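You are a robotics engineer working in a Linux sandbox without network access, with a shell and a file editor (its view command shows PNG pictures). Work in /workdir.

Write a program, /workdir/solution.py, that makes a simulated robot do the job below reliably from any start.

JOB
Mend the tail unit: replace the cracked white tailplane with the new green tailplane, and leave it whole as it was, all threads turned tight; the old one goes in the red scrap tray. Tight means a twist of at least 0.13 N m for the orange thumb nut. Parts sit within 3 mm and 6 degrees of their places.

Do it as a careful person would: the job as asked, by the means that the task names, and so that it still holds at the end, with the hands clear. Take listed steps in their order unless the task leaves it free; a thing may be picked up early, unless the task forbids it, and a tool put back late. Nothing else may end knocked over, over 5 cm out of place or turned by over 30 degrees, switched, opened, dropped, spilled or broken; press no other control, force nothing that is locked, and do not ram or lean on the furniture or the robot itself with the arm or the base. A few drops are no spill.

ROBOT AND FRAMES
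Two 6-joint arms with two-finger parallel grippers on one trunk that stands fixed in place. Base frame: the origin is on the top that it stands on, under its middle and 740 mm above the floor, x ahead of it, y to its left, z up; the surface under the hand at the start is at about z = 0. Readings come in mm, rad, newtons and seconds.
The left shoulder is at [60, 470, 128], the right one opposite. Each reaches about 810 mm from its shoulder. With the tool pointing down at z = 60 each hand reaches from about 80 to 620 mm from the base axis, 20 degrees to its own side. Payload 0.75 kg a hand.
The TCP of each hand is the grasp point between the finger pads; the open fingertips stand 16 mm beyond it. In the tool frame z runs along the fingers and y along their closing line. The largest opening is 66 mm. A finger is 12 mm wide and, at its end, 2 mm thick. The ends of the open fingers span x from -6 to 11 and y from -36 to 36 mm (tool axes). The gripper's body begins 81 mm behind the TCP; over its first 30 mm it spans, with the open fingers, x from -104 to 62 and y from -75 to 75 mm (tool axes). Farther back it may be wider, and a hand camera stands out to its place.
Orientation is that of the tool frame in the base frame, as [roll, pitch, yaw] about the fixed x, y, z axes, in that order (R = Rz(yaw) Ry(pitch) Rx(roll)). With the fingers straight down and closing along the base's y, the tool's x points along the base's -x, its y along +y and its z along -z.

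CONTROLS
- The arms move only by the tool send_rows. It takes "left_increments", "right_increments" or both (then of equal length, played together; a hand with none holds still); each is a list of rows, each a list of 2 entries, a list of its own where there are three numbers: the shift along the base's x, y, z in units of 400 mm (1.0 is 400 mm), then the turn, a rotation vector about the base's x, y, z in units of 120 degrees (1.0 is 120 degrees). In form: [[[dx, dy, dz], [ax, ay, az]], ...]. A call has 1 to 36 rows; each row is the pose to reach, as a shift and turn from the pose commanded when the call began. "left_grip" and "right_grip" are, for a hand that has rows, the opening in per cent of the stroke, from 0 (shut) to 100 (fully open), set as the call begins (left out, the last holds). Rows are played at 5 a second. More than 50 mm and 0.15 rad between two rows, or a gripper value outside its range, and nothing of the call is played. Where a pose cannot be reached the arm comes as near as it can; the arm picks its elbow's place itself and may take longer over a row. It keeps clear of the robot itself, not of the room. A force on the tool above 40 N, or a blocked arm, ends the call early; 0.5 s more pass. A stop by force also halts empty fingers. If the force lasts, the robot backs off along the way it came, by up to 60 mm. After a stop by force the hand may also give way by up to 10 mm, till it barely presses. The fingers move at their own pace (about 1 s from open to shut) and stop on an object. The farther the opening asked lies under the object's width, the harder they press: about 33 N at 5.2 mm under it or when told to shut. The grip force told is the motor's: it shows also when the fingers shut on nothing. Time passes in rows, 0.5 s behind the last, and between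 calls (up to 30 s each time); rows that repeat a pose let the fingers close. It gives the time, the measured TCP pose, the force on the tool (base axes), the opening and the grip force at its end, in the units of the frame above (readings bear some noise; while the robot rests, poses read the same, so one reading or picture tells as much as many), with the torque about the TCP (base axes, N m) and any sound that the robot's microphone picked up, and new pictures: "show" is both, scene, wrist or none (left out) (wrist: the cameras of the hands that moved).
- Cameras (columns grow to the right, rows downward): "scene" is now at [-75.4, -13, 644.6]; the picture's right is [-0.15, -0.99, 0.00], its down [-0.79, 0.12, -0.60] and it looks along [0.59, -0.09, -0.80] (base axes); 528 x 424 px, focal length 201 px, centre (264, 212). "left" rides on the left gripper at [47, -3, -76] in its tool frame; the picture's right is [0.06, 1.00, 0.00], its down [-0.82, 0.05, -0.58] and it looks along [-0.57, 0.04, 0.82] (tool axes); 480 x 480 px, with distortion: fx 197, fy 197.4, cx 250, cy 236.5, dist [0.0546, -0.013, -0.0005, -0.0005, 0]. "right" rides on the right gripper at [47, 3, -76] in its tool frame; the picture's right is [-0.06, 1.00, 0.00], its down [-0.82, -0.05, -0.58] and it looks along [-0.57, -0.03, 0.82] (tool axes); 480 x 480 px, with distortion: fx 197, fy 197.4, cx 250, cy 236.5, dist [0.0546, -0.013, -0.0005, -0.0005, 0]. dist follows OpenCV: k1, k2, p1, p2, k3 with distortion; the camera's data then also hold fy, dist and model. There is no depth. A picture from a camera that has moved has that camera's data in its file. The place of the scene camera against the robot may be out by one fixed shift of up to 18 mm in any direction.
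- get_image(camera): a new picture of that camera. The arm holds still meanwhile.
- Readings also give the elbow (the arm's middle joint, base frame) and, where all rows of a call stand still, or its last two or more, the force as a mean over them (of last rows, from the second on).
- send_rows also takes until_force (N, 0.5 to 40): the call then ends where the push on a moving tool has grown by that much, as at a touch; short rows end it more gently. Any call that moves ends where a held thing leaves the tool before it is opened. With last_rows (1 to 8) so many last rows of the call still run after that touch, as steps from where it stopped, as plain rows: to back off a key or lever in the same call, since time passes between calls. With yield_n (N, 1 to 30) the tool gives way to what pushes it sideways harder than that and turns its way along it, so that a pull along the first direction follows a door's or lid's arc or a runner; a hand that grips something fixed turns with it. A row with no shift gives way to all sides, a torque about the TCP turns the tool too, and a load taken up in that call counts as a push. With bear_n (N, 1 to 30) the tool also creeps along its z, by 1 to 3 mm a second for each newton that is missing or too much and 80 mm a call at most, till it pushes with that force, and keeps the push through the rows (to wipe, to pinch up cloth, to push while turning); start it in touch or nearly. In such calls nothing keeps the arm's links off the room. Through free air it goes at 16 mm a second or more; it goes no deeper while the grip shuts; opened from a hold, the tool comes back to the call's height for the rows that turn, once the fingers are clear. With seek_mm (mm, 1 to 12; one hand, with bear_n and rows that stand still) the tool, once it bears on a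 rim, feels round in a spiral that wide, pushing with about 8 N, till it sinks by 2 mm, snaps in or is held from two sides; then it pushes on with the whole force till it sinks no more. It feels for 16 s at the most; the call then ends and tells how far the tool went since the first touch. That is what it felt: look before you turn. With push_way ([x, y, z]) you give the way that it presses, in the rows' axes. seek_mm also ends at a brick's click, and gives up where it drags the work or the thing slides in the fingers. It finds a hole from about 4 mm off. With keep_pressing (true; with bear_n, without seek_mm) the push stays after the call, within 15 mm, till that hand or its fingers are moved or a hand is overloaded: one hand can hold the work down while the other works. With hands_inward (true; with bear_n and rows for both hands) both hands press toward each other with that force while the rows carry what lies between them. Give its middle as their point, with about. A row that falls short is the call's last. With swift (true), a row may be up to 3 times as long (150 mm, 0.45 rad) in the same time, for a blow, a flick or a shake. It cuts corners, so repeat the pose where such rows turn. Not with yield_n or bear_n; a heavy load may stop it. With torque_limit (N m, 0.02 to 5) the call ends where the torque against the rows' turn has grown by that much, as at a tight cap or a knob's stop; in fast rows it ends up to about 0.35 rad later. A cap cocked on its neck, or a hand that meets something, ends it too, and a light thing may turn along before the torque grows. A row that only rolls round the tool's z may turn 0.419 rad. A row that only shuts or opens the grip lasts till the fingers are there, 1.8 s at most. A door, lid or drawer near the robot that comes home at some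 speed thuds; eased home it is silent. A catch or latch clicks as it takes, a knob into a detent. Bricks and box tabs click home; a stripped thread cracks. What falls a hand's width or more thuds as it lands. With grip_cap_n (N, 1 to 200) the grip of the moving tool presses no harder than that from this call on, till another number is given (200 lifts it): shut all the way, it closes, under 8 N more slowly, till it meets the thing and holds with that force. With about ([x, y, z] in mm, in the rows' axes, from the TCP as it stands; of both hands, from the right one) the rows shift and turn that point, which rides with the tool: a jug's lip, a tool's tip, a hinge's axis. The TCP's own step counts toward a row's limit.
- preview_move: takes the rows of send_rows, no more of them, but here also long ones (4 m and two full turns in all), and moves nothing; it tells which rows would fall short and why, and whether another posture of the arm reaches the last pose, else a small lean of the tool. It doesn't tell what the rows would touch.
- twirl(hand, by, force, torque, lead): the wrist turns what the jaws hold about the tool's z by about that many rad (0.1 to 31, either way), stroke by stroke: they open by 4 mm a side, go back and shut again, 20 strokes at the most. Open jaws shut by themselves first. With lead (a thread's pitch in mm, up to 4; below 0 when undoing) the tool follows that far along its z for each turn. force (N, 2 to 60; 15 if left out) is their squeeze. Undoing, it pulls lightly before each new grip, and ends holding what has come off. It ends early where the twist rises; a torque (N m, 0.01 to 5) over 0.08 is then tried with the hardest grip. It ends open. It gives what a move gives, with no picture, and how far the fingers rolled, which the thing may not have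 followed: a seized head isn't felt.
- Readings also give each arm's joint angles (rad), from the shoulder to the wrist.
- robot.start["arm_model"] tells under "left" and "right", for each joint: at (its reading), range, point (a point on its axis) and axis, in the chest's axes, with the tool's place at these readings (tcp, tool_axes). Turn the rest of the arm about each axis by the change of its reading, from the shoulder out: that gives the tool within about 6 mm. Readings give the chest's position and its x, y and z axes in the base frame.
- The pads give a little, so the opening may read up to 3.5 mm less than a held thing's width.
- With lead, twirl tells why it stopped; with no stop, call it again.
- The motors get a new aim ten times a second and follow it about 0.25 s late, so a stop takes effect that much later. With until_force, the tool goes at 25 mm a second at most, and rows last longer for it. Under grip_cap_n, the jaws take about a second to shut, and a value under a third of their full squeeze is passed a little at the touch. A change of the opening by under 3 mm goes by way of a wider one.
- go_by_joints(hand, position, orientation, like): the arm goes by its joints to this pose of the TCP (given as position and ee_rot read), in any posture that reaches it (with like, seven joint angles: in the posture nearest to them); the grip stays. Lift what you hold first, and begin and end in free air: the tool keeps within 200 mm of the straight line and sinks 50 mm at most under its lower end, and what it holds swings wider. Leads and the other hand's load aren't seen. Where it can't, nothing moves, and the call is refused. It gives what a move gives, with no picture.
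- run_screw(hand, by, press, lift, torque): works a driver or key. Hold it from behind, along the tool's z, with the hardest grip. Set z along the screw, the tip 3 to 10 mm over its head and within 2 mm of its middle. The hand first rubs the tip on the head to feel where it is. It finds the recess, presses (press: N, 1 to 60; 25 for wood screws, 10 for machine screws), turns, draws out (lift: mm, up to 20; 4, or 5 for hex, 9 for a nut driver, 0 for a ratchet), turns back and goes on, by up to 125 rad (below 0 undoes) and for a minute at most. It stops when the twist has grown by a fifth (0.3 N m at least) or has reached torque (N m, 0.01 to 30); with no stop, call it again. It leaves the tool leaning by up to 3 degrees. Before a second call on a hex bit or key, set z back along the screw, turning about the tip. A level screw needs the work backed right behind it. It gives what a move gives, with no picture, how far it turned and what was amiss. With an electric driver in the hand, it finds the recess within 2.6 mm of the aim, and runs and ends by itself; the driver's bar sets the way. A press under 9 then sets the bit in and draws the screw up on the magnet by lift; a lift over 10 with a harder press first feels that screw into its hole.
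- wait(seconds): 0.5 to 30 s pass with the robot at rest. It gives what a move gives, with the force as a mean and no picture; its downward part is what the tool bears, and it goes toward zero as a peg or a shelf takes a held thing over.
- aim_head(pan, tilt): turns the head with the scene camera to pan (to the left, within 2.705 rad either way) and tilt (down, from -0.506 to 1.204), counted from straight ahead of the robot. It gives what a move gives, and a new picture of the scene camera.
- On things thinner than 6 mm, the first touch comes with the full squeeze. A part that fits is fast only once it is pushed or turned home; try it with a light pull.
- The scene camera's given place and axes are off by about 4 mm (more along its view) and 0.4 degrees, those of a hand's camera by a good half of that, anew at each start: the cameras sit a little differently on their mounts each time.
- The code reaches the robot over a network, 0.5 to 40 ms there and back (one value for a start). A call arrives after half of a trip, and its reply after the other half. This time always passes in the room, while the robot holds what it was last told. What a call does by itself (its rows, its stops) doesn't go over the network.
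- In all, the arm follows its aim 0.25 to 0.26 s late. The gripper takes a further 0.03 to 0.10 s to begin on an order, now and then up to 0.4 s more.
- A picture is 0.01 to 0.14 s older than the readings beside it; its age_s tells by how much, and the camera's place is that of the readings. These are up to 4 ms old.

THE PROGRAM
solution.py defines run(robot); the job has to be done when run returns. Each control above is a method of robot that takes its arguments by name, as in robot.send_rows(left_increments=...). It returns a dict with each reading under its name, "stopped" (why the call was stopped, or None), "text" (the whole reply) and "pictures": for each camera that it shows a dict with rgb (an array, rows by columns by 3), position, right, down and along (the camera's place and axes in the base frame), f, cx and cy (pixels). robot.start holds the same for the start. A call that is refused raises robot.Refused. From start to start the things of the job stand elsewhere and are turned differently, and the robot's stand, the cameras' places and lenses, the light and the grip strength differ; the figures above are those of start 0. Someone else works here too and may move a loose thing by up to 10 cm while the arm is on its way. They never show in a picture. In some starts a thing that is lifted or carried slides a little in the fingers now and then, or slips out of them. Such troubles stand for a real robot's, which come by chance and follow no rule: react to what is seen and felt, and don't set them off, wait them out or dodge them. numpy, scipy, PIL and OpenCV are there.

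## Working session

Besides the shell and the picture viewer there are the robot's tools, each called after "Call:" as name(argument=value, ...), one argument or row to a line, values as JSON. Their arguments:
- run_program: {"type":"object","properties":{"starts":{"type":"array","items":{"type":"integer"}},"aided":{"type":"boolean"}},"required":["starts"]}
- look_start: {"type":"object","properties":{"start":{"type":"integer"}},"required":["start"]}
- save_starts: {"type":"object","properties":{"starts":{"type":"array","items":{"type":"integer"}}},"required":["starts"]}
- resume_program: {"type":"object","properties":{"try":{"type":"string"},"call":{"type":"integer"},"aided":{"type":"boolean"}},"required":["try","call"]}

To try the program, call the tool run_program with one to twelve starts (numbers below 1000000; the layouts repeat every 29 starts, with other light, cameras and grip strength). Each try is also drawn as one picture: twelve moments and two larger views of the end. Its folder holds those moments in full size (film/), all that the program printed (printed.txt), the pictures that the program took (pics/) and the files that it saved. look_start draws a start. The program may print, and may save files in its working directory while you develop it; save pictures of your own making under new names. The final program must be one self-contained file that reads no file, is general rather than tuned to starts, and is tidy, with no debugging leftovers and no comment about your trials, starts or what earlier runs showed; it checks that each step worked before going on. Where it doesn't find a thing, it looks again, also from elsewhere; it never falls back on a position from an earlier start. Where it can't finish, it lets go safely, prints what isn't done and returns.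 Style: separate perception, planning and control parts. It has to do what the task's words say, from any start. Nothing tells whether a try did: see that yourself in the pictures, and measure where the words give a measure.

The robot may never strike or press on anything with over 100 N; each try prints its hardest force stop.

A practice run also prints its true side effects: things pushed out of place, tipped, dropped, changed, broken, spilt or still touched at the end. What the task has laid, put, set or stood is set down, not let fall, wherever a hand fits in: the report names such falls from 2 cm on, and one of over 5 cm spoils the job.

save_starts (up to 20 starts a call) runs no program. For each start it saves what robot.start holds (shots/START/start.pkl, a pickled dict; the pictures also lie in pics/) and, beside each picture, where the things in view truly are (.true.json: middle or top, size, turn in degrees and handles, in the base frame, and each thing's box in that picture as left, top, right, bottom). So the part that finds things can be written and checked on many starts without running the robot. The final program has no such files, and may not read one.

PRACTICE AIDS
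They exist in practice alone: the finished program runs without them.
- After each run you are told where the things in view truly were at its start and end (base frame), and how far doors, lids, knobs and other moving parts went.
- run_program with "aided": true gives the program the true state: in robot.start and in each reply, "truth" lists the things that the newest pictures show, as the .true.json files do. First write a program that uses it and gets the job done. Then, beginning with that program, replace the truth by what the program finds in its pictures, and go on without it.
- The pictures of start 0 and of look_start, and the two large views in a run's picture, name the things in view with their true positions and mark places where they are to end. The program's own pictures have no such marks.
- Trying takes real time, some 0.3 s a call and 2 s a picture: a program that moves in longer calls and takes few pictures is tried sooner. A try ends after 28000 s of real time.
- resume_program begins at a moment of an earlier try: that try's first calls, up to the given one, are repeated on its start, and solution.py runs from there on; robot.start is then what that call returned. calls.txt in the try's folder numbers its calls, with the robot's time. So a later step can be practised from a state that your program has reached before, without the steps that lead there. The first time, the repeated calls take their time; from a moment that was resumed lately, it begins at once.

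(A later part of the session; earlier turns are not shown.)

```bash
cd /workdir && cat src/d_plan.py src/e_arm.py
```

```text
# ----------------------------------------------------------------------------
# Planning: what stands where, grasps, places and the choice of the arm (in the board's frame)
# ----------------------------------------------------------------------------

STUDS_ON_BOARD = np.array([-20.0, 0.0])
SADDLE_TOP = 79.0
PLANE_TOP = SADDLE_TOP + PLANE_THICKNESS
NUT_TOP = PLANE_TOP + NUT_HEIGHT
RACK_TOP = 29.0
PITCH = 0.8
THREAD = 6 * 2 * math.pi
CLEAR_HEIGHT = 175.0
NUT_OPENING = 34.0
NUT_DEPTH = 5.5
STROKE = 66.0
APPROACH = 24.0

# Boxes, each from its lowest to its highest corner, in the frame of the thing that they make up.
BOOM_BOXES = [((-19, -37, -12), (19, 37, 0)), ((-3, -29, 0), (3, 29, STUD_HEIGHT)), ((-115, -6, -22), (128, 6, -6)),
              ((-88, -15, -62), (-62, 15, 0)), ((-100, -50, -70), (0, 50, -62)), ((68, -4, -15), (128, 4, 68))]
PLANE_BOXES = [((-26, -130, -PLANE_THICKNESS), (26, 130, 0))]
TRAY_BOXES = [((-53, -155, -TRAY_HEIGHT), (-49, 155, 0)), ((49, -155, -TRAY_HEIGHT), (53, 155, 0)),
              ((-53, -155, -TRAY_HEIGHT), (53, -151, 0)), ((-53, 151, -TRAY_HEIGHT), (53, 155, 0))]
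RACK_BOXES = [((-22, y - 5, -27), (22, y + 5, -PLANE_THICKNESS)) for y in (-65, 65)]
LEAFLET_BOXES = [((175, -240, 0), (400, 240, 270))]


class Trouble(Exception):
    """A step did not go as planned."""


class OutOfReach(Trouble):
    """A thing is nowhere in sight, or lies where the fingers don't fit."""


class Part:
    """A loose thing of the job. `frame` is where it was last seen; `lost` tells that it may be elsewhere."""

    def __init__(self, shape, stud=None):
        self.shape, self.frame, self.lost = shape, None, True
        self.stud, self.parked = stud, False
        self.screwed = None if stud is None else THREAD


class Scene:
    """What is known of the work place. A nut's `screwed` is its turn onto the stud, None when it is off."""

    def __init__(self):
        self.saddle = self.tray = self.rack = None
        self.nuts = [Part(NUT, stud) for stud in HOLES]
        self.old, self.new = Part(OLD_PLANE), Part(NEW_PLANE)
        self.fitted = self.old

    @property
    def seat(self):
        return raised(self.saddle, PLANE_THICKNESS)

    def stud_of(self, nut):
        """Where the nut's stud rises from the plane."""
        return self.seat @ flat(nut.stud)

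    def on_stud(self, nut, screwed):
        """The nut's frame when it is screwed on that far."""
        return raised(self.stud_of(nut), NUT_HEIGHT + PITCH * np.clip(THREAD - screwed, 0, THREAD) / (2 * math.pi))

    def place(self, part, frame):
        """Notes where a part has been seen. The boom moves with what sits on its studs."""
        if part is self.fitted:
            self.saddle = levelled(frame, SADDLE_TOP)
        elif part.screwed is not None:
            self.saddle = shifted(self.saddle, (frame - self.stud_of(part))[:3, 3] * [1, 1, 0])
        part.frame, part.lost = frame, False

    def expected(self, part):
        if part is self.fitted:
            return self.seat
        return part.frame if part.screwed is None else self.on_stud(part, part.screwed)

    def in_tray(self, points):
        return self.tray is not None and (np.abs(carry(inverse(self.tray), points)[..., :2]) < [52, 155]).all()

    @property
    def scrapped(self):
        """Whether the old plane has been seen lying down in the tray."""
        corners = at_height(OLD_PLANE.corners * 0.95, 0.0)
        return self.fitted is not self.old and self.in_tray(carry(self.old.frame, corners)) and self.old.frame[2, 3] < 30

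    def floor_under(self, frame):
        if self.in_tray(frame[:3, 3]):
            return BOARD_TOP + TRAY_FLOOR
        return BOARD_TOP if (np.abs(frame[:2, 3]) < BOARD_HALF + 10).all() else 0.0

    def obstacles(self, besides):
        """Frames with their boxes, of all that a hand must keep clear of."""
        things = [(self.saddle, BOOM_BOXES), (self.tray, TRAY_BOXES), (self.rack, RACK_BOXES),
                  (np.eye(4), LEAFLET_BOXES)]
        things += [(self.expected(plane), PLANE_BOXES) for plane in (self.old, self.new) if plane is not besides]
        return [(frame, np.array(boxes, float)) for frame, boxes in things if frame is not None]


def lies_at(plane, place, margin):
    """Whether a plane lies at this place, within so many millimetres at its holes."""
    return np.linalg.norm(carry(plane, HOLES) - carry(place, HOLES), axis=1).max() < margin


def over(thing, height, yaw=0.0):
    """The tool pose with the fingers straight down, this far above a thing's top."""
    return downward(thing[:3, 3] + [0, 0, height], yaw)


def backed(goal, distance):
    return shifted(goal, -distance * goal[:3, 2])


def overhead(goal):
    return raised(goal, max(0.0, CLEAR_HEIGHT - goal[2, 3]))


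def fingertips(opening):
    return np.array([[x, y, 16] for x in (-2, 9) for y in (-opening / 2, opening / 2)])


def above_floor(goal, floor, opening):
    """The tool pose, raised as far as is needed to keep the fingertips off a floor."""
    return raised(goal, max(0.0, floor + 1 - carry(goal, fingertips(opening))[:, 2].min()))


def hand_points(opening):
    """Points on the fingers and on the underside of the gripper's body, in the tool frame."""
    tip, root = np.array([[-2, 0, 16], [9, 2.4, 16]]), np.array([[-29, 8, -60], [23, 33, -60]])
    corners = np.array(list(itertools.product((0, 0.5, 1), (0, 1), (0,))))
    finger = np.vstack([low + corners * (high - low) for low, high in np.linspace(tip, root, 12)]) + [0, opening / 2, 0]
    body = at_height(np.mgrid[-104:63:15, -75:76:15].reshape(2, -1).T, -78.0)
    return np.vstack([finger, finger * [1, -1, 1], body])


def crowding(goal, opening, obstacles):
    """By how many millimetres the hand comes too near to something on its way down to the goal."""
    way = [goal, backed(goal, 10)] + [raised(backed(goal, APPROACH), height) for height in (0, 15, 30, 50, 75)]
    points = np.vstack([carry(frame, hand_points(opening)) for frame in way])
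    gap = np.inf
    for frame, boxes in obstacles:
        local = carry(inverse(frame), points)[:, None]
        gap = min(gap, np.maximum(boxes[:, 0] - local, local - boxes[:, 1]).max(2).min())
    return max(0.0, 4 - gap)


def strain(arm, *goals):
    """How far the arm passes its comfortable limits at these poses and when lifted clear above them."""
    worst = 0.0
    for goal, bent in [(goal, 1.0) for goal in goals] + [(overhead(goal), 0.6) for goal in goals]:
        angles = arm.angles_at(goal)
        short = apart(arm.board @ goal, arm.chain.forward(angles)[0]) / 30 - 1
        worst = max(worst, short, bent - angles[ELBOW], abs(angles[BEND] - 0.9) - 1.1, abs(wrapped(angles[WRIST])) - 2.8)
    return worst


def cheapest(options, further_cost):
    """The option (cost, ...) that costs least in all; the further cost is reckoned only where it can matter."""
    best = (math.inf,)
    for cost, *option in sorted(options, key=lambda option: option[0]):
        if cost >= best[0]:
            break
        best = min(best, (cost + further_cost(*option), *option), key=lambda option: option[0])
    return best


def lookouts(arm):
    """Poses from which the hand's camera sees its half of the board and the table around it."""
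    places = ((0, 250), (-70, 230), (-50, 130), (-130, 130), (-130, 330), (100, 150), (100, 330))
    return [downward([x, y * arm.sign, 260]) for x, y in places]


def home(arm):
    return lookouts(arm)[0]


def nearest_arm(arms, *places):
    return min(arms, key=lambda arm: max(arm.distance_to(place) for place in places))


def parking_spots(arm):
    """Places for a nut on the arm's side of the board, the best first."""
    places = ((-35, 220), (-35, 290), (-35, 170), (-100, 290), (-100, 220), (-100, 140))
    return [flat([x, y * arm.sign, BOARD_TOP + NUT_HEIGHT]) for x, y in places]


def bareness(view, bare, points):
    """From -1 to 1: how much of the board at these points the picture shows to be free."""
    pixels = view.project(at_height(points[:, :2], BOARD_TOP))
    return (sample(bare, pixels) * view.shows(pixels)).mean()


def upright_pitch(held):
    """The hand's pitch that stands a held nut up, as far as the gripper's body stays off the board."""
    angle = math.atan2(held[0, 2], -held[2, 2])
    return float(np.clip(angle - 2 * math.pi * (angle > 2), -0.84, 0.45))


def nut_release(held, spot):
    """The tool pose that sets a held nut down on the board at this spot, as upright as may be."""
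    goal = downward([0, 0, 0], 0, upright_pitch(held))
    body = carry(goal @ held, np.vstack(NUT_BODY))
    goal = shifted(goal, np.r_[spot[:2, 3] - body[:, :2].mean(0), BOARD_TOP - 0.5 - body[:, 2].min()])
    return above_floor(goal, BOARD_TOP, NUT_OPENING)


def held_squarely(held):
    """Whether a held nut stands along the tool's axis, well in between the fingertips."""
    return held[2, 2] < -0.99 and length(held[:3, 3] - [0, 0, NUT_DEPTH]) < 3.5


def nut_grasp(arms, scene, nut, view):
    """The arm and the tool pose that take a nut by its head, so that the hand can stand it up."""
    axis, head = nut.frame[:3, 2], carry(nut.frame, [0, 0, -5])
    obstacles, floor, bare = scene.obstacles(nut), scene.floor_under(nut.frame), bare_board(view)
    first = math.atan2(axis[1], axis[0]) if math.hypot(*axis[:2]) > 0.3 else 0.0
    options = []
    for yaw, pitch in itertools.product(first + np.radians(np.arange(0, 360, 15)), (0, 0.22, 0.44, -0.22, -0.44, -0.8)):
        goal = above_floor(backed(downward(head, yaw, pitch), NUT_DEPTH + 5), floor, NUT_OPENING)
        held = inverse(goal) @ nut.frame
        if abs(held[1, 2]) < 0.15:
            tilt = tilt_of(downward([0, 0, 0], 0, upright_pitch(held)) @ held)
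            tips = np.vstack([carry(goal, fingertips(opening)) for opening in (NUT_OPENING, NUT_OPENING + 8)])
            footing = max(0.0, 0.7 - bareness(view, bare, tips)) * (floor == BOARD_TOP)
            cost = abs(pitch) + 0.1 * abs(wrapped(yaw)) + 3 * max(0.0, tilt - 0.4) + 0.3 * footing
            options += [(cost + 0.002 * arm.distance_to(scene.stud_of(nut)), arm, goal) for arm in arms]
    _, arm, goal = cheapest(options, lambda arm, goal: 2 * crowding(goal, NUT_OPENING, obstacles) + 20 * strain(arm, goal))
    if crowding(goal, NUT_OPENING, obstacles) > 5 or strain(arm, goal) > 0.5:
        raise OutOfReach("a thumb nut lies where the fingers don't fit")
    return arm, goal


def chord_grasp(end, span, lean):
    """A tool pose in a plane's frame: the fingers span the chord, with the camera toward one end."""
    return pose(turn([-end * lean, 0, 0]), [0, span * end, 5.5]) @ downward([0, 0, 0], -end * math.pi / 2)


def plane_grasp(arms, scene, plane, target, usual_only=False):
    """The arm, and its tool pose in the plane's frame, that can take a plane to the target.

    The usual grasp lies beside the boom and leans outward, which lengthens the reach.
    """
    obstacles, floor = scene.obstacles(plane), scene.floor_under(plane.frame)
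    choices = [(16, 0.25), (16, 0.4)] if usual_only else itertools.product((16, -16, 45, -45, 70, -70),
                                                                          (0.25, 0.45, 0.65, 0, -0.25))
    options = []
    for (span, lean), arm, end in itertools.product(choices, arms, (1, -1)):
        wanted = plane.frame @ chord_grasp(end, span, lean)
        goal = above_floor(wanted, floor, STROKE)
        inward = end * arm.sign * target[1, 1] < 0
        cost = abs(lean - 0.25) + abs(span - 16) / 100 + inward + apart(goal, wanted) / 5 + max(0, 0.8 + goal[2, 2]) * 20
        options.append((cost, arm, inverse(plane.frame) @ goal))

    def hindrance(arm, grasp):
        return crowding(plane.frame @ grasp, STROKE, obstacles) + 10 * strain(arm, plane.frame @ grasp, target @ grasp)

    cost, arm, grasp = cheapest(options, hindrance)
    note('  plane grasp', arm.side, fr(grasp), 'cost %.2f' % cost, 'crowd %.1f' % crowding(plane.frame @ grasp, STROKE, obstacles))  #D
    if cost > (3.5 if usual_only else 12):
        raise OutOfReach(f"the {plane.shape.name} lies where the fingers don't fit")
    return arm, grasp


def tray_place(tray, plane):
    """Where a plane lies in the middle of the tray, turned as little as possible."""
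    yaw = yaw_of(plane) + wrapped(2 * (yaw_of(tray) - yaw_of(plane))) / 2
    return flat(tray[:3, 3] + [0, 0, TRAY_FLOOR + PLANE_THICKNESS - TRAY_HEIGHT], yaw)


# ----------------------------------------------------------------------------
# Control: one arm
# ----------------------------------------------------------------------------

MOVING_JOINTS = [0, 1, 3, 4, 5, 6]
SHOULDER, ELBOW, BEND, WRIST = 1, 2, 4, 5
WRIST_RANGE = 2.9


class Chain:
    """The arm's kinematics in the base frame. The wrist's angle counts clockwise from above."""

    def __init__(self, start, side):
        model = start["arm_model"][side]
        chest = pose(orthonormal(np.array(start["chest axes"]).T), start["chest position"])
        axes = unit(np.array(model["axis"])[MOVING_JOINTS]) @ chest[:3, :3].T
        self.points = carry(chest, np.array(model["point"])[MOVING_JOINTS])
        self.tool = chest @ pose(orthonormal(np.array(model["tool_axes"]).T), model["tcp"])
        self.signs = np.r_[np.ones(WRIST), np.sign(axes[WRIST] @ self.tool[:3, 2])]
        self.axes = axes * self.signs[:, None]
        self.home = self.angles_of(model["at"])

    def angles_of(self, readings):
        return np.array(readings)[MOVING_JOINTS] * self.signs

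    def forward(self, angles):
        """The tool's pose and its Jacobian."""
        frame, axes, points = np.eye(4), [], []
        for axis, point, rotation in zip(self.axes, self.points, turn(self.axes * (angles - self.home)[:, None])):
            axes.append(frame[:3, :3] @ axis)
            points.append(carry(frame, point))
            frame = frame @ pose(rotation, point - rotation @ point)
        frame, axes = frame @ self.tool, np.array(axes)
        return frame, np.vstack([np.cross(axes, frame[:3, 3] - np.array(points)).T, axes.T])

    def solve(self, goal, angles, still_shoulder=False):
        """Joint angles for a pose. With the shoulder kept still, the tool leans a little instead."""
        angles = np.array(angles, float)
        weights = np.array([1, 1, 0.15, 25, 25, 25]) if still_shoulder else np.ones(6)
        for _ in range(25):
            frame, jacobian = self.forward(angles)
            if still_shoulder:
                jacobian[:, SHOULDER] = 0
            step = np.linalg.lstsq(jacobian * weights[:, None], offset(goal, frame) * weights, rcond=None)[0]
            angles += step / max(1.0, np.abs(step).max() / 0.4)
            angles[ELBOW] = max(angles[ELBOW], 0.3)
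            if np.abs(step).max() < 1e-4:
                break
        return angles

    def command_for(self, angles, ways=0.0):
        """What the soft joints must be told in order to end at these angles, moving these ways."""
        wrist = carry(self.forward(angles)[0], [0, 0, -150])
        reach = (length((wrist - self.points[SHOULDER])[:2]) - 400) / 100
        sag = np.array([0, -19 - 5.4 * reach, -6.9 - 1.35 * reach, 0, 0.4 + 1.1 * reach, 0])
        play = np.array([2.1, 16.5 + 4.1 * reach, 7.5, 1.0, 3.5, 2.5])
        return angles + (sag + play * ways) / 1000


class Arm:
    """Moves one hand in the board's frame.

    `error` is what the hand's camera last showed to lie between the true pose and the one
    that is read. `command` holds the joint angles of the pose that the robot aims at.
    `load` is the part in the fingers, and `held` its frame in the tool's.
    """

    def __init__(self, robot, side):
        self.robot, self.side = robot, side
        self.sign = 1 if side == "left" else -1
        self.chain = Chain(robot.start, side)
        self.mount = CAMERA_MOUNT[side]
        self.board = np.eye(4)
        self.error = np.zeros(6)
        self.load = self.held = None
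        self.take(robot.start)
        self.command = self.angles

    def take(self, reply):
        """Notes the readings of a reply."""
        self.reply = reply
        self.reading = pose(Rotation.from_euler("xyz", reply[self.side + "_ee_rot"]).as_matrix(),
                            reply[self.side + "_position"])
        self.angles = self.chain.solve(self.reading, self.chain.angles_of(reply[self.side + "_joint angles"]))
        self.opening = reply[self.side + "_grip_width"]
        self.twist = reply[self.side + "_wrist_torque"][2]
        self.stopped = reply["stopped"]
        self.seen = None

    @property
    def pose(self):
        return displaced(inverse(self.board) @ self.reading, self.error)

    def miss(self, goal):
        return offset(goal, self.pose)

    def shift_board(self, cell):
        """Moves the board's frame by whole grid cells, and takes the hand's misplacement into it."""
        self.board = shifted(self.board, cell - self.error[:3])
        self.error[:3] = 0
        self.seen = None

    def distance_to(self, frame):
        """How far a place lies from the shoulder, seen from above."""
        return length((carry(self.board, frame[:3, 3]) - self.chain.points[SHOULDER])[:2])

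    def angles_at(self, goal, near=None, still_shoulder=False):
        return self.chain.solve(self.board @ displaced(goal, -self.error), self.angles if near is None else near,
                                still_shoulder)

    def aim_anew(self):
        """In free air: aims at the present pose outright, so that the command is known exactly."""
        command = self.chain.command_for(self.angles)
        goal = self.chain.forward(command)[0]
        self.take(self.robot.go_by_joints(
            hand=self.side, position=goal[:3, 3].tolist(), like=list(self.reply[self.side + "_joint angles"]),
            orientation=Rotation.from_matrix(goal[:3, :3]).as_euler("xyz").tolist()))
        self.command = command

    def play(self, commands, opening=None, look=False, **options):
        """Sends joint commands as rows."""
        origin = self.chain.forward(self.command)[0]
        gap = offset(self.chain.forward(commands[0])[0], origin)
        lead_in = np.linspace(self.command, commands[0], 2 + int(max(length(gap[:3]) / 40, length(gap[3:]) / 0.13)))
        steps = [offset(self.chain.forward(command)[0], origin) for command in list(lead_in[1:-1]) + commands]
        options[self.side + "_increments"] = [[(step[:3] / 400).tolist(), (step[3:] / math.radians(120)).tolist()]
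                                              for step in steps]
        if opening is not None:
            options[self.side + "_grip"] = float(np.clip(100 * opening / STROKE, 0, 100))
        if look:
            options["show"] = "wrist"
        self.take(self.robot.send_rows(**options))
        self.command = self.angles if self.stopped else commands[-1]
        if self.stopped:
            raise Trouble(self.stopped)

    def path(self, goal, stride, still_shoulder):
        """Joint commands that take the tool along the straight line to the goal."""
        start = self.pose
        whole = offset(goal, start)
        count = max(1, math.ceil(max(length(whole[:3]) / stride, length(whole[3:]) / 0.09)))
        angles, commands = self.angles, []
        for number in range(1, count + 1):
            following = self.angles_at(displaced(start, whole * number / count), angles, still_shoulder)
            ways = np.clip((following - angles) * count / 0.001, -1, 1)
            if number == 1 and count > 1:
                commands.append(self.chain.command_for(angles, ways))
            commands.append(self.chain.command_for(following, ways))
            angles = following
        return commands

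    def move(self, goal, stride=22.0, still_shoulder=False, **options):
        """Goes straight to the goal; the wrist first turns the long way round where it must."""
        wrist = self.angles_at(goal)[WRIST]
        if abs(wrist) > WRIST_RANGE + 0.1:
            self.roll_to(wrapped(wrist))
        commands = self.path(goal, stride, still_shoulder)
        while len(commands) > 30:
            self.play(commands[:30])
            commands = self.path(goal, stride, still_shoulder)
        self.play(commands + commands[-1:], **options)

    def settle(self, goal, within=0.6, height=1.5, tries=6):
        """Repeats small moves until the tool stands at the goal; tells whether it does."""
        for _ in range(tries):
            miss = self.miss(goal)
            if length(miss[:2]) < within and abs(miss[2]) < height and abs(miss[5]) < 0.012:
                return True
            self.move(goal, stride=5, still_shoulder=length(miss[:3]) < 8 and length(miss[3:5]) < 0.025)
        return False

    def grip(self, opening, force=200, **options):
        self.play([self.command] * 2, opening=opening, grip_cap_n=force, **options)

    def hold_for(self, goal):
        """The command that keeps the hand at the goal, with the wrist as it is."""
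        return np.r_[self.chain.command_for(self.angles_at(goal))[:WRIST], self.command[WRIST]]

    def roll(self, angle, pace=0.4, hold=None, **options):
        """Turns the wrist alone, clockwise from above, while the other joints keep their command."""
        hold = self.command if hold is None else hold
        shares = np.linspace(0, 1, max(1, math.ceil(abs(angle) / pace)) + 1)
        commands = [hold + angle * share * np.eye(6)[WRIST] for share in shares]
        waiting = [self.command] * 2 if "opening" in options else []
        self.play(waiting + commands + commands[-1:], **options)

    def roll_to(self, angle, **options):
        self.roll(angle - self.command[WRIST], **options)

    def travel(self, goal, **options):
        """Up, across above everything on the board, and down to the goal."""
        if self.pose[2, 3] < CLEAR_HEIGHT - 10:
            self.move(overhead(self.pose))
        if goal[2, 3] < CLEAR_HEIGHT - 1:
            self.move(overhead(goal))
        self.move(goal, **options)

    def look(self):
        """A picture from where the hand rests. The grid in it renews the hand's true pose."""
        if self.seen is None:
            if self.side not in (self.reply.get("pictures") or {}):
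                self.play([self.command], look=True)
            view = View(self.reply["pictures"][self.side])
            view.pose = self.pose @ self.mount
            view.hidden = finger_mask(view, self.mount, self.opening)
            found = GridFit(view).solve()
            view.located = found is not None
            if view.located:
                view.pose = found
                self.error = offset(found @ inverse(self.mount), inverse(self.board) @ self.reading)
            self.seen = view
        return self.seen
```

```bash
cd /workdir && cat src/f_job.py
```

```text
# ----------------------------------------------------------------------------
# Control: looking for things with the hands' cameras
# ----------------------------------------------------------------------------

# How far a thing may be from where it is expected: shifts and turns in its own axes.
LEVEL = [8, 8, 0, 0, 0, 0.1]
ANYHOW = [10, 10, 15, 0.2, 0.3, 0.1]
STANDING = [5, 5, 0, 0, 0, 0]
PLANE_IN_HAND = [1.5, 6, 2, 0.15, 0.03, 0.02]
NUT_IN_HAND = [3, 1, 3, 0, 0, 0]
PLANE_HEIGHTS = (RACK_TOP + PLANE_THICKNESS, PLANE_TOP, BOARD_TOP + PLANE_THICKNESS, 60.0)


class Lookout:
    """Keeps the scene up to date."""

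    def __init__(self, arms, scene):
        self.arms, self.scene = arms, scene

    def use(self, arm):
        """Takes the other hand out of the way."""
        for other in self.arms:
            if other is not arm and apart(other.pose, home(other)) > 30:
                other.travel(home(other))
        return arm

    def views(self, near):
        """Pictures from one lookout after the other, the nearest first."""
        places = [(arm, place) for arm in self.arms for place in lookouts(arm)]
        for arm, place in sorted(places, key=lambda item: apart(item[1], near)):
            if strain(arm, place) < 0.4:
                self.use(arm).travel(place, opening=STROKE, look=True)
                yield arm.look()

    def anchor(self, arm):
        """Ties the arm's view of the grid to the cell in which the two nuts stand; gives the saddle's frame."""
        for place in [None] + lookouts(arm)[2:4] + lookouts(arm)[:2]:
            if place is not None:
                arm.travel(place, look=True)
            pair = nut_pair(arm.look(), NUT_TOP) if arm.look().located else None
            if pair is not None:
                cell = np.r_[GRID * np.round((pair[:2, 3] - STUDS_ON_BOARD) / GRID), 0]
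                arm.shift_board(cell)
                return levelled(shifted(pair, -cell), SADDLE_TOP)
        raise Trouble("the tail unit is not in sight")

    def sight(self, arm, part):
        """Renews a part's frame from where the hand rests; if it isn't there, it counts as lost."""
        plays = (STANDING, STANDING) if part.shape is NUT else (LEVEL, LEVEL if part is self.scene.fitted else ANYHOW)
        found = part.shape.locate(arm.look(), self.scene.expected(part), *plays)
        noted('see', arm, part.shape, found, self.scene.expected(part))  #D
        if found is None:
            part.lost = True
            raise Trouble(f"the {part.shape.name} is not where it was expected")
        self.scene.place(part, found)

    def sight_loose_nut(self, arm, nut):
        """The same for a nut that may lie in any posture."""
        spots = [spot for spot in orange_spots(arm.look()) if spot.covers(nut.frame, 15)]
        found = max(spots, key=lambda spot: spot.area).as_nut() if spots else None
        note('  spot', fr(found), [round(getattr(s, 'difference', -1), 3) for s in spots], near_truth(arm, NUT, nut.frame))  #D
        if found is None:
            self.sight(arm, nut)
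        else:
            refined = NUT.locate(arm.look(), found, STANDING) if tilt_of(found) < 0.1 else None
            self.scene.place(nut, found if refined is None else refined)

    def sight_load(self, arm, needed=True):
        """Renews the frame of what the hand holds."""
        part, view = arm.load, arm.look()
        if arm.opening < 8:
            raise Trouble(f"the {part.shape.name} has slipped out")
        play = NUT_IN_HAND if part.shape is NUT else PLANE_IN_HAND
        found = part.shape.locate(view, arm.pose @ arm.held, play, play) if arm.held[2, 2] < -0.5 else None
        noted('load', arm, part.shape, found, arm.pose @ arm.held)  #D
        if found is not None:
            arm.held = inverse(arm.pose) @ found
        elif needed:
            raise Trouble(f"the {part.shape.name} is not seen in the hand")
        part.frame = arm.pose @ arm.held

    def search(self, shape, heights, near, wider):
        """Looks all over the work place for a flat thing."""
        for view in self.views(near):
            rough = shape.search(view, heights)
            found = None if rough is None else shape.locate(view, rough, LEVEL, wider)
            note('  search', shape.name, view.located, fr(rough), '%.2f' % shape.score, fr(found), '%.2f' % getattr(shape, 'share', 0))  #D
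            if found is not None:
                return found
        raise OutOfReach(f"the {shape.name} is nowhere in sight")

    def find_plane(self, plane):
        heights, wider = ([PLANE_TOP], LEVEL) if plane is self.scene.fitted else (PLANE_HEIGHTS, ANYHOW)
        self.scene.place(plane, self.search(plane.shape, heights, self.scene.expected(plane), wider))

    def find_nut(self, nut):
        """Looks all over the work place for a nut. One that is found on its stud counts as screwed on."""
        scene, nut.parked = self.scene, False
        if nut.screwed is not None:
            self.find_plane(scene.fitted)
        others = [scene.expected(other) for other in scene.nuts if other is not nut and not other.lost]
        for view in self.views(scene.expected(nut)):
            for spot in orange_spots(view):
                if scene.fitted is not None and spot.covers(scene.on_stud(nut, THREAD / 2), 6):
                    nut.screwed, nut.lost = nut.screwed or 0.0, False
                    return
                found = None if any(spot.covers(other, 12) for other in others) else spot.as_nut()
                note('  hunt', spot.eye + spot.distance * spot.way, fr(found), getattr(spot, 'difference', None))  #D
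                if found is not None:
                    nut.screwed = None
                    scene.place(nut, found)
                    return
        raise OutOfReach("a thumb nut is nowhere in sight")

    def find_studs(self):
        """Renews the saddle's frame from its bare studs."""
        saddle = self.scene.saddle
        arm = self.use(nearest_arm(self.arms, saddle))
        for shift in ([-55, 0, 0], [20, 0, 0], [-40, 45 * arm.sign, 0], [-75, 0, 40]):
            arm.travel(over(shifted(saddle, shift), 50), opening=STROKE, look=True)
            found = BARE_STUDS.locate(arm.look(), saddle, LEVEL, LEVEL) if arm.look().located else None
            noted('see', arm, BARE_STUDS, found, saddle)  #D
            if found is not None:
                self.scene.saddle = found
                return
        raise Trouble("the studs are not in sight")


# ----------------------------------------------------------------------------
# Control: the job, step by step
# ----------------------------------------------------------------------------

TRIES = 7
TIGHT = 0.17
DITHER = [(0, 0)] * 2 + list(ring(0.8, 5)[[0, 2, 4, 1, 3]])


class Job:
    """Each step begins with what is known of the scene, so that it can be tried again after any trouble."""

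    def __init__(self, robot):
        self.troubles = (Trouble, robot.Refused, ArithmeticError, ValueError)
        self.arms = [Arm(robot, "left"), Arm(robot, "right")]
        self.scene = Scene()
        self.eyes = Lookout(self.arms, self.scene)
        self.twists = {nut: [] for nut in self.scene.nuts}
        for arm in self.arms:
            arm.board = flat(np.r_[sum(either.reading[:2, 3] for either in self.arms) / 2, 0])
            mount = measure_mount(View(robot.start["pictures"][arm.side]), arm.side, arm.opening)
            arm.mount = arm.mount if mount is None else mount
            note(arm.side, 'mount', mount is not None)  #D

    def survey(self):
        scene = self.scene
        for arm, other in zip(self.arms, self.arms[::-1]):
            arm.aim_anew()
            scene.saddle = self.eyes.anchor(arm)
            other.board = arm.board if arm is self.arms[0] else other.board
            arm.travel(home(arm))
            note(arm.side, 'board', arm.board[:2, 3], arm.error, fr(scene.saddle))  #D
        for part in scene.nuts + [scene.old]:
            scene.place(part, scene.expected(part))
        scene.tray = self.eyes.search(TRAY, [BOARD_TOP + TRAY_HEIGHT], home(self.arms[1]), LEVEL)
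        scene.rack = self.eyes.search(NEW_PLANE, PLANE_HEIGHTS, home(self.arms[0]), ANYHOW)
        scene.place(scene.new, scene.rack)

    def lower_over_studs(self, arm, seat, rise):
        """Lowers the load to its seat. `rise` is its height above the seat when it meets the studs' tips."""
        for dither in DITHER:
            hover = shifted(seat, [*dither, rise + 1.5])
            arm.move(hover @ inverse(arm.held), stride=6, look=True)
            self.eyes.sight_load(arm)
            goal = hover @ inverse(arm.held)
            arm.settle(goal, within=0.3, height=0.7)
            show(arm, 'hover', goal)  #D
            arm.move(raised(goal, -8), stride=1.6, still_shoulder=True, look=True)
            self.eyes.sight_load(arm)
            show(arm, 'probe %.1f' % (hover[2, 3] - carry(arm.load.frame, HOLES)[:, 2].max()), goal)  #D
            if carry(arm.load.frame, HOLES)[:, 2].max() < hover[2, 3] - 3.3:
                arm.move(seat @ inverse(arm.held), stride=3)
                return
            arm.move(raised(goal, 4), stride=3)
        raise Trouble(f"the {arm.load.shape.name} does not go over the studs")

    # A nut on its stud

    def approach_stud(self, nut, wrist):
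        """Brings the open fingers just above a nut on its stud, with the wrist at this angle."""
        arm = self.eyes.use(nearest_arm(self.arms, self.scene.expected(nut)))
        arm.travel(over(self.scene.expected(nut), 75), opening=NUT_OPENING)
        arm.roll_to(wrist, look=True)
        self.eyes.sight(arm, nut)
        arm.move(over(nut.frame, APPROACH, yaw_of(arm.pose)), look=True)
        return arm

    def clasp(self, arm, nut, wrist, force):
        """Takes the nut with the wrist at this angle; gives the command that keeps the hand over it."""
        if arm.opening < NUT_OPENING - 5 or abs(arm.command[WRIST] - wrist) > 0.2:
            arm.roll_to(wrist, opening=NUT_OPENING, look=True)
        self.eyes.sight(arm, nut)
        goal = over(nut.frame, NUT_DEPTH, yaw_of(arm.pose))
        arm.settle(goal, within=0.6, height=1.3)
        arm.grip(0, force)
        show(arm, 'clasp', goal)  #D
        if not 16.5 < arm.opening < 22:
            raise Trouble("the thumb nut is not between the fingers")
        return arm.hold_for(goal)

    def unscrew(self, nut):
        """Turns a nut off its stud and lifts it; gives the arm that holds it."""
        arm = self.approach_stud(nut, WRIST_RANGE)
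        for _ in range(14):
            hold = self.clasp(arm, nut, WRIST_RANGE, 25)
            if nut.screwed >= THREAD:
                arm.roll(-0.5, pace=0.06, hold=hold)
                hold = None
            arm.roll_to(-WRIST_RANGE, hold=hold)
            nut.screwed -= 2 * WRIST_RANGE
            if nut.screwed < -2.5 and self.lift_off(arm, nut):
                return arm
        raise Trouble("the thumb nut does not come off")

    def lift_off(self, arm, nut):
        """Lifts an undone nut; tells whether the unit stays behind, and if not, sets it down again."""
        low = arm.pose
        arm.load, nut.screwed = nut, None
        arm.held = inverse(low) @ flat([*low[:2, 3], self.scene.on_stud(nut, 0)[2, 3]], yaw_of(low))
        arm.move(raised(low, 14), stride=4, look=True)
        plane = self.scene.fitted
        still, risen = (plane.shape.fit(arm.look(), raised(self.scene.seat, height), LEVEL, 8.0) for height in (0, 12))
        note('  lift', fr(still[0]), '%.2f %.2f' % (still[1], risen[1]), near_truth(arm, plane.shape, still[0]))  #D
        if risen[1] > still[1] + 0.2:
            arm.load, nut.screwed = None, 0.0
            arm.move(low, stride=4)
            return False
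        if still[1] > plane.shape.quorum:
            self.scene.place(plane, still[0])
        return True

    def screw_on(self, arm, nut):
        """Turns a nut down in long strokes, and then in short ones till its twist tells that it is tight."""
        while nut.screwed < THREAD - 3.1:
            hold = self.clasp(arm, nut, -WRIST_RANGE, 200)
            angle = min(2 * WRIST_RANGE, THREAD - 3 - nut.screwed)
            nut.screwed += angle
            arm.roll(angle, hold=hold)
        hold, twists, borne = self.clasp(arm, nut, -WRIST_RANGE, 200), self.twists[nut], 0.0
        while True:
            idle = np.median(twists[:9]) if len(twists) > 8 else 0.04
            twist, rising = (np.mean(twists[-count:]) - idle if len(twists) > 2 else 0.0 for count in (3, 2))
            if twist > TIGHT or borne > 0.6:
                return
            if nut.screwed > 2.2 * THREAD:
                raise Trouble("the thumb nut does not come tight")
            if arm.command[WRIST] > WRIST_RANGE - 0.2:
                hold = self.clasp(arm, nut, -WRIST_RANGE, 200)
            step = 0.05 if rising > 0.05 else 0.2
            borne = borne + step if twist > 0.12 else 0.0
            nut.screwed += step
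            arm.roll(step, pace=step / 3, hold=hold)
            hold = None
            twists.append(arm.twist)
            note('   step %.2f' % (nut.screwed - THREAD), arm.twist, dq(arm)[WRIST], arm.pose[:3, 3], arm.opening)  #D

    # A loose nut

    def pick_nut(self, nut):
        """Takes a loose nut as it lies; gives the arm that holds it."""
        arm = self.eyes.use(nearest_arm(self.arms, nut.frame))
        arm.travel(overhead(over(nut.frame, 0)), opening=NUT_OPENING, look=True)
        self.eyes.sight_loose_nut(arm, nut)
        for _ in range(4):
            planned, (arm, goal) = nut.frame, nut_grasp(self.arms, self.scene, nut, arm.look())
            note('  nut grasp', arm.side, goal[:3, 3], 'yaw %.0f' % math.degrees(yaw_of(goal)), 'lean', goal[:3, 2])  #D
            self.eyes.use(arm).travel(backed(goal, APPROACH), opening=NUT_OPENING, look=True)
            self.eyes.sight_loose_nut(arm, nut)
            if apart(nut.frame, planned) < 8 and nut.frame[:3, 2] @ planned[:3, 2] > 0.95:
                break
        else:
            raise Trouble("the thumb nut's posture is unclear")
        goal = above_floor(shifted(goal, (nut.frame - planned)[:3, 3]), self.scene.floor_under(nut.frame), NUT_OPENING)
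        arm.move(goal, stride=5)
        arm.settle(goal, within=0.8, height=1.0)
        arm.grip(0, look=True)
        show(arm, 'picked', goal)  #D
        if not 12 < arm.opening < 23:
            raise Trouble("the thumb nut is not between the fingers")
        standing = flat(nut.frame[:3, 3], yaw_of(goal))
        arm.load, arm.held = nut, inverse(arm.pose) @ (standing if tilt_of(nut.frame) < 0.1 else nut.frame)
        arm.held[1, 3] = 0
        self.eyes.sight_load(arm, needed=False)
        arm.move(backed(arm.pose, APPROACH), stride=8)
        return arm

    def park(self, arm):
        """Sets the held nut down on a free spot of the board."""
        nut, choices = arm.load, []
        for spot in parking_spots(arm):
            arm.travel(overhead(over(spot, 0)), look=True)
            around = np.vstack([ring(radius, 24) for radius in (6, 13, 20, 27, 34)]) + spot[:2, 3]
            choices.append((bareness(arm.look(), bare_board(arm.look()), around), spot))
            note('  bare', spot[:2, 3], '%.2f' % choices[-1][0])  #D
            if choices[-1][0] > 0.92:
                break
        spot = max(choices, key=lambda choice: choice[0])[1]
        arm.travel(raised(nut_release(arm.held, spot), 15), look=True)
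        self.eyes.sight_load(arm, needed=False)
        arm.move(nut_release(arm.held, spot), stride=4)
        show(arm, 'parked', nut_release(arm.held, spot))  #D
        arm.grip(NUT_OPENING)
        arm.load, nut.frame, nut.parked = None, spot, held_squarely(arm.held)
        arm.move(backed(arm.pose, 35), stride=10, look=True)
        if nut.parked:
            self.eyes.sight(arm, nut)

    def fetch_nut(self, nut):
        """Takes a loose nut squarely; one that lies otherwise is first stood up. Gives the arm."""
        for _ in range(5):
            arm = self.pick_nut(nut)
            if held_squarely(arm.held):
                return arm
            self.park(arm)
        raise Trouble("the thumb nut does not stand up")

    # A loose plane

    def pick_plane(self, plane, target, usual_only=False):
        """Takes a plane and lifts it clear of the studs; gives the arm that holds it."""
        plane.frame = self.scene.expected(plane)
        for last in (False, True):
            arm, grasp = plane_grasp(self.arms, self.scene, plane, target, usual_only)
            goal = backed(plane.frame @ grasp, APPROACH + 6)
            self.eyes.use(arm).travel(goal if last else overhead(goal), opening=STROKE, look=True)
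            self.eyes.sight(arm, plane)
        goal = above_floor(plane.frame @ grasp, self.scene.floor_under(plane.frame), STROKE)
        arm.move(goal, stride=7)
        arm.settle(goal, within=1.0, height=1.2)
        arm.grip(0, look=True)
        show(arm, 'picked', goal)  #D
        if not 40 < arm.opening < 54:
            raise Trouble(f"the {plane.shape.name} is not between the fingers")
        arm.load, arm.held = plane, inverse(arm.pose) @ plane.frame
        self.scene.fitted = None
        self.eyes.sight_load(arm, needed=False)
        arm.move(raised(arm.pose, 32), stride=3, look=True)
        self.eyes.sight_load(arm, needed=False)
        return arm

    def lay_down(self, arm):
        """Lays the held plane down: the old one in the tray, the new one on its rack."""
        plane, scene = arm.load, self.scene
        place = tray_place(scene.tray, plane.frame) if plane is scene.old else scene.rack
        arm.travel(overhead(place @ inverse(arm.held)), look=True)
        self.eyes.sight_load(arm, needed=False)
        arm.move(raised(place, 45) @ inverse(arm.held), look=True)
        self.eyes.sight_load(arm, needed=False)
        if plane is scene.old:
            tray = TRAY.locate(arm.look(), scene.tray, LEVEL)
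            noted('see', arm, TRAY, tray, scene.tray)  #D
            place = tray_place(scene.tray if tray is None else tray, plane.frame)
        arm.move(above_floor(raised(place, 0.5) @ inverse(arm.held), scene.floor_under(place), 54), stride=6)
        show(arm, 'laid', place @ inverse(arm.held))  #D
        arm.grip(60)
        arm.load, plane.frame = None, place
        arm.move(raised(arm.pose, 60), stride=10, look=True)
        self.eyes.sight(arm, plane)

    # The steps

    def take_off_nut(self, nut):
        """Leaves the nut standing on the board. One that can't be got at now is left for later."""
        try:
            if nut.lost:
                self.eyes.find_nut(nut)
            if not nut.parked:
                self.park(self.fetch_nut(nut) if nut.screwed is None else self.unscrew(nut))
        except OutOfReach:
            if nut.screwed is not None:
                raise
            nut.lost = True

    def scrap_old_plane(self):
        plane, scene = self.scene.old, self.scene
        if plane.lost:
            self.eyes.find_plane(plane)
        if not scene.scrapped:
            self.lay_down(self.pick_plane(plane, tray_place(scene.tray, scene.expected(plane))))
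        if not scene.scrapped:
            raise Trouble("the white tailplane does not lie in the tray")

    def fit_new_plane(self):
        plane, scene = self.scene.new, self.scene
        if plane.lost:
            self.eyes.find_plane(plane)
        if not lies_at(plane.frame, scene.seat, 3):
            if not lies_at(plane.frame, scene.rack, 12):
                self.lay_down(self.pick_plane(plane, scene.rack))
            self.eyes.find_studs()
            arm = self.pick_plane(plane, scene.seat, usual_only=True)
            arm.travel(raised(scene.seat, STUD_HEIGHT + 15) @ inverse(arm.held), look=True)
            self.eyes.sight_load(arm)
            self.lower_over_studs(arm, scene.seat, STUD_HEIGHT)
            arm.grip(STROKE)
            arm.load, plane.frame = None, scene.seat
            arm.move(raised(arm.pose, 40), stride=8, look=True)
            self.eyes.sight(arm, plane)
            if not lies_at(plane.frame, scene.seat, 3):
                raise Trouble("the green tailplane does not lie on the saddle")
        scene.fitted = plane
        scene.place(plane, plane.frame)

    def put_on_nut(self, nut):
        scene = self.scene
        if scene.new.lost:
            self.eyes.find_plane(scene.new)
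        if nut.lost:
            self.eyes.find_nut(nut)
        if nut.screwed is None:
            arm = self.fetch_nut(nut)
            arm.travel(over(shifted(scene.stud_of(nut), [14, 0, 0]), 50), look=True)
            self.eyes.sight_load(arm)
            stud = STUD_END.locate(arm.look(), scene.stud_of(nut), STANDING)
            noted('see', arm, STUD_END, stud, scene.stud_of(nut))  #D
            if stud is not None:
                scene.saddle = shifted(scene.saddle, (stud - scene.stud_of(nut))[:3, 3])
            seat = raised(scene.on_stud(nut, 0), -1)
            self.lower_over_studs(arm, seat, SADDLE_TOP + STUD_HEIGHT + NUT_HEIGHT - seat[2, 3])
            arm.load, nut.screwed = None, 0.0
        else:
            arm = self.approach_stud(nut, -WRIST_RANGE)
        self.screw_on(arm, nut)
        arm.grip(NUT_OPENING)
        arm.move(raised(arm.pose, 40), stride=10, look=True)
        note('  height', fr(NUT.locate(arm.look(), scene.expected(nut), [5, 5, 5, 0, 0, 0])))  #D
        self.eyes.sight(arm, nut)
        self.eyes.sight(arm, scene.new)

    def clear_hands(self):
        self.eyes.use(None)

    def recover(self):
        """Brings both hands into free air, and sets down what they still hold."""
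        for arm in self.arms:
            if arm.load is not None:
                arm.grip(0)
                if arm.opening < 8:
                    arm.load.frame, arm.load.lost, arm.load = arm.pose @ arm.held, True, None
            if arm.load is None:
                arm.grip(arm.opening + 15)
            if arm.pose[2, 3] < CLEAR_HEIGHT - 10:
                if arm.load is None or arm.load.shape is NUT:
                    arm.move(backed(arm.pose, APPROACH), stride=8)
                arm.move(overhead(arm.pose), stride=10)
            arm.aim_anew()
            if arm.load is not None:
                (self.park if arm.load.shape is NUT else self.lay_down)(arm)

    def attempt(self, step, troubled=False):
        """Tries a step till it works; tells whether it did."""
        for _ in range(TRIES):
            try:
                if troubled:
                    self.recover()
                step()
                return True
            except self.troubles as trouble:
                print(f"Trouble: {trouble}")
                note('TROUBLE', trouble, traceback.format_exc() if not isinstance(trouble, Trouble) else ''); snapshot(self)  #D
                troubled = True
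        return False

    def steps(self):
        nuts = list(zip(("right", "left"), self.scene.nuts))
        return ([("finding the parts", self.survey)]
                + [(f"taking off the {side} nut", partial(self.take_off_nut, nut)) for side, nut in nuts]
                + [("laying the white tailplane in the tray", self.scrap_old_plane)]
                + [(f"making the {side} nut ready", partial(self.take_off_nut, nut)) for side, nut in nuts]
                + [("fitting the green tailplane", self.fit_new_plane)]
                + [(f"tightening the {side} nut", partial(self.put_on_nut, nut)) for side, nut in nuts]
                + [("taking the hands away", self.clear_hands)])

    def run(self):
        steps = self.steps()
        steps = steps[self.__dict__.setdefault('done', 0):]  #D
        for number, (_, step) in enumerate(steps):
            if not self.attempt(step):
                self.attempt(self.clear_hands, troubled=True)
                print("Not done: " + "; ".join(name for name, _ in steps[number:]) + ".")
                return
            self.done += 1; note('STEP DONE', steps[number][0], max(a.reply['clock'] for a in self.arms)); snapshot(self)  #D
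        print("The tail unit is mended.")


def run(robot):
    Job(robot).run()
```

```bash
cd /workdir && cat src/dbg.py full.py cont.py res.py tl.sh n.sh last.py; ls runs; ls runs/023*; cat runs/023*4*/printed.txt | head -5
```

```text
import pickle, traceback, time
np.set_printoptions(precision=2, suppress=True, linewidth=200)
LOG = []; NOTES = []
def note(*a):
    NOTES.append('[%d] ' % len(LOG) + ' '.join(str(x) for x in a))
class Spy:
    def __init__(self, robot):
        self._r = robot; self.start = robot.start; self.Refused = robot.Refused
        LOG.append(('start', {}, robot.start))
    def __getattr__(self, name):
        f = getattr(self._r, name)
        def g(**kw):
            r = f(**kw)
            if name != 'preview_move': LOG.append((name, kw, r))
            return r
        return g
def dump():
    pickle.dump(LOG, open('log.pkl', 'wb')); open('notes.txt', 'w').write('\n'.join(NOTES) + '\n')
def truth(r, name):
    return [t for t in (r.get('truth') or []) if name in t['name']]
def show(arm, tag, goal=None):
    p = arm.pose
    m = arm.miss(goal) if goal is not None else np.zeros(6)
    note(tag, arm.side[0], 'at', p[:3, 3], 'tilt', np.degrees(p[:2, 2]), 'yaw %.1f' % math.degrees(yaw_of(p)), 'miss', m[:3], np.degrees(m[3:]), 'F', arm.reply[arm.side + '_force'], 'Mz', arm.reply[arm.side + '_wrist_torque'][2], 'w', arm.opening, arm.reply['stopped'], 't', arm.reply['clock'])
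def extra(r):
    return ' | '.join(l for l in r['text'].split('\n') if not any(l.startswith(k) for k in ('left_', 'right_', 'chest', 'head', 'clock', 'truth')))
def run(robot):
    try:
        experiment(Spy(robot))
    except Exception:
        note(traceback.format_exc()); print("EXC", traceback.format_exc().splitlines()[-1])
    finally:
        dump()
def dq(A): return np.round(1000 * (A.command - A.angles)).astype(int)
def tru(A, *names):
    b = [t for t in LOG[0][2].get('truth') or [] if 'board' in t['name']]
    b = np.r_[b[0]['centre'][:2], 0] if b else np.zeros(3)
    return [(t['name'].split()[-1][:4], (np.array(t['centre']) - b).tolist(), t['yaw'], t['tilt']) for n in names for t in truth(A.reply, n) if 'centre' in t]
def fr(F):
    return None if F is None else '%s %s' % (F[:3, 3], np.degrees(turn_of(F[:3, :3])))
NAMES = {NUT: 'nut', OLD_PLANE: 'white', NEW_PLANE: 'green', TRAY: 'tray', BARE_STUDS: 'boom', STUD_END: 'boom '}
def near_truth(A, shape, guess):
    t = tru(A, NAMES[shape].strip())
    return min(t, key=lambda x: length(np.array(x[1]) - guess[:3, 3]))[1:] if t else None
def noted(tag, arm, shape, found, guess):
    alt = shape.__dict__.pop('alt', None)
    note('  ' + tag, NAMES[shape], arm.side[0], '' if arm.look().located else 'UNLOCATED', None if found is None else '%s %s d %s' % (found[:3, 3], np.degrees(turn_of(found[:3, :3])).round(1), (found - guess)[:3, 3].round(1)), 'share %.2f' % getattr(shape, 'share', 0), '' if alt is None else 'alt %.2f %.2f' % alt, near_truth(arm, shape, guess) or '')
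def parts(job):
    return job.scene.nuts + [job.scene.old, job.scene.new]
def snapshot(job):
    P = parts(job); ix = lambda p: None if p is None else P.index(p)
    d = dict(done=job.__dict__.get('done', 0), saddle=job.scene.saddle, tray=job.scene.tray, rack=job.scene.rack, fitted=ix(job.scene.fitted), twists=[job.twists[n] for n in job.scene.nuts],
             parts=[(p.frame, p.lost, p.screwed, p.parked) for p in P], arms=[dict(board=a.board, mount=a.mount, error=a.error, held=a.held, load=ix(a.load), command=a.command) for a in job.arms])
    SNAPS.append((len(LOG) - 1, pickle.loads(pickle.dumps(d)))); pickle.dump(SNAPS, open('snaps.pkl', 'wb'))
SNAPS = []
def experiment(robot):
    Job(robot).run()
def experiment(robot):
    job = restore(robot)
    job.attempt(lambda: None, troubled=True)
    job.run()
"""res.py RUN [snapshot index]: writes rs.py with restore(robot) -> Job"""
import sys,pickle,base64
run='runs/'+sys.argv[1]; k=int(sys.argv[2]) if len(sys.argv)>2 else -1
L=pickle.load(open(run+'/log.pkl','rb')); st=L[0][2]; S=pickle.load(open(run+'/snaps.pkl','rb'))
print('snapshots (call, steps done)',[(s[0],s[1]['done']) for s in S],'-> use',S[k][0],'of',len(L)-1)
keep={k:st[k] for k in ('arm_model','chest axes','chest position')}
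keep['truth']=[t for t in st.get('truth') or [] if 'board' in t['name']]
open('rs.py','w').write('import base64\nSAVED = '+repr(base64.b64encode(pickle.dumps((keep,S[k][1]))))+"""
def restore(robot):
    global measure_mount, View
    keep, state = pickle.loads(base64.b64decode(SAVED))
    robot.start = {**robot.start, **keep, 'pictures': {'left': 0, 'right': 0}}; LOG[0] = ('start', {}, robot.start)
    mm, vv = measure_mount, View; measure_mount = View = lambda *a: None
    job = Job(robot); measure_mount, View = mm, vv
    robot.start['pictures'] = {}
    P = parts(job); job.done = state['done']
    for k in ('saddle', 'tray', 'rack'): setattr(job.scene, k, state[k])
    job.scene.fitted = None if state['fitted'] is None else P[state['fitted']]
    job.twists = dict(zip(job.scene.nuts, state['twists']))
    for p, v in zip(P, state['parts']): p.frame, p.lost, p.screwed, p.parked = v
    for a, d in zip(job.arms, state['arms']):
        a.__dict__.update(d); a.load = None if d['load'] is None else P[d['load']]
    return job
""")
#!/bin/bash
# tail of notes: tl.sh RUN n [width]
grep -v "File \"\|^ *[\^~]\|^    [a-z]\|Traceback" /workdir/runs/$1/notes.txt | sed "s/\[ *-\?0\. *-\?0\. *-\?0\.\]//g; s/  */ /g; s/\[ /[/g; s/ \]/]/g; s/\.0,/,/g; s/\.0\]/]/g; s/'//g" | tail -$2 | cut -c1-${3:-190}
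#!/bin/bash
grep -v STATE /workdir/runs/$1*/notes.txt -h | sed "s/\[ *-\?0\. *-\?0\. *-\?0\.\]//g; s/  */ /g; s/\[ /[/g; s/ \]/]/g; s/\.0,/,/g; s/\.0\]/]/g; s/'//g" | cut -c1-${2:-220}
import sys
from data import *
ims=[]
for a in sys.argv[1:]:
    run,_,idx=a.partition(':'); L=pickle.load(open('runs/'+run+'/log.pkl','rb'))
    for i in ([int(x) for x in idx.split(',')] if idx else [max(k+1 for k,e in enumerate(L) if e[2].get('pictures'))]):
        for c,p in (L[i-1][2].get('pictures') or {}).items():
            im=np.ascontiguousarray(p['rgb'] if c=='scene' else p['rgb'][::-1,::-1]); cv2.putText(im,'%s %d %s'%(run,i,c),(4,16),0,0.55,(255,255,0),2); ims.append(im)
sheet(ims,min(3,len(ims)),'tmp/s.png')
002_start1
004_start0
005_start0
005_start3
005_start4
006_start0
007_start0
007_start3
008_start3
009_start0
010_start0
011_start0
011_start3
012_start0
012_start4
013_start0
013_start4
014_start0
015_start0
016_start0
017_start0
017_start13
017_start28
017_start3
017_start4
017_start9
018_start0
018_start13
018_start28
018_start3
018_start4
018_start9
019_start1
019_start10
019_start11
019_start12
019_start2
019_start3
019_start4
019_start5
019_start6
019_start7
019_start8
019_start9
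020_start2
021_start4
022_start2
023_start4
023_start7
runs/023_start4:
calls.txt
film
film.png
log.pkl
notes.txt
pics
printed.txt
snaps.pkl
solution.py

runs/023_start7:
calls.txt
film
film.png
log.pkl
notes.txt
pics
printed.txt
snaps.pkl
solution.py
The tail unit is mended.
```

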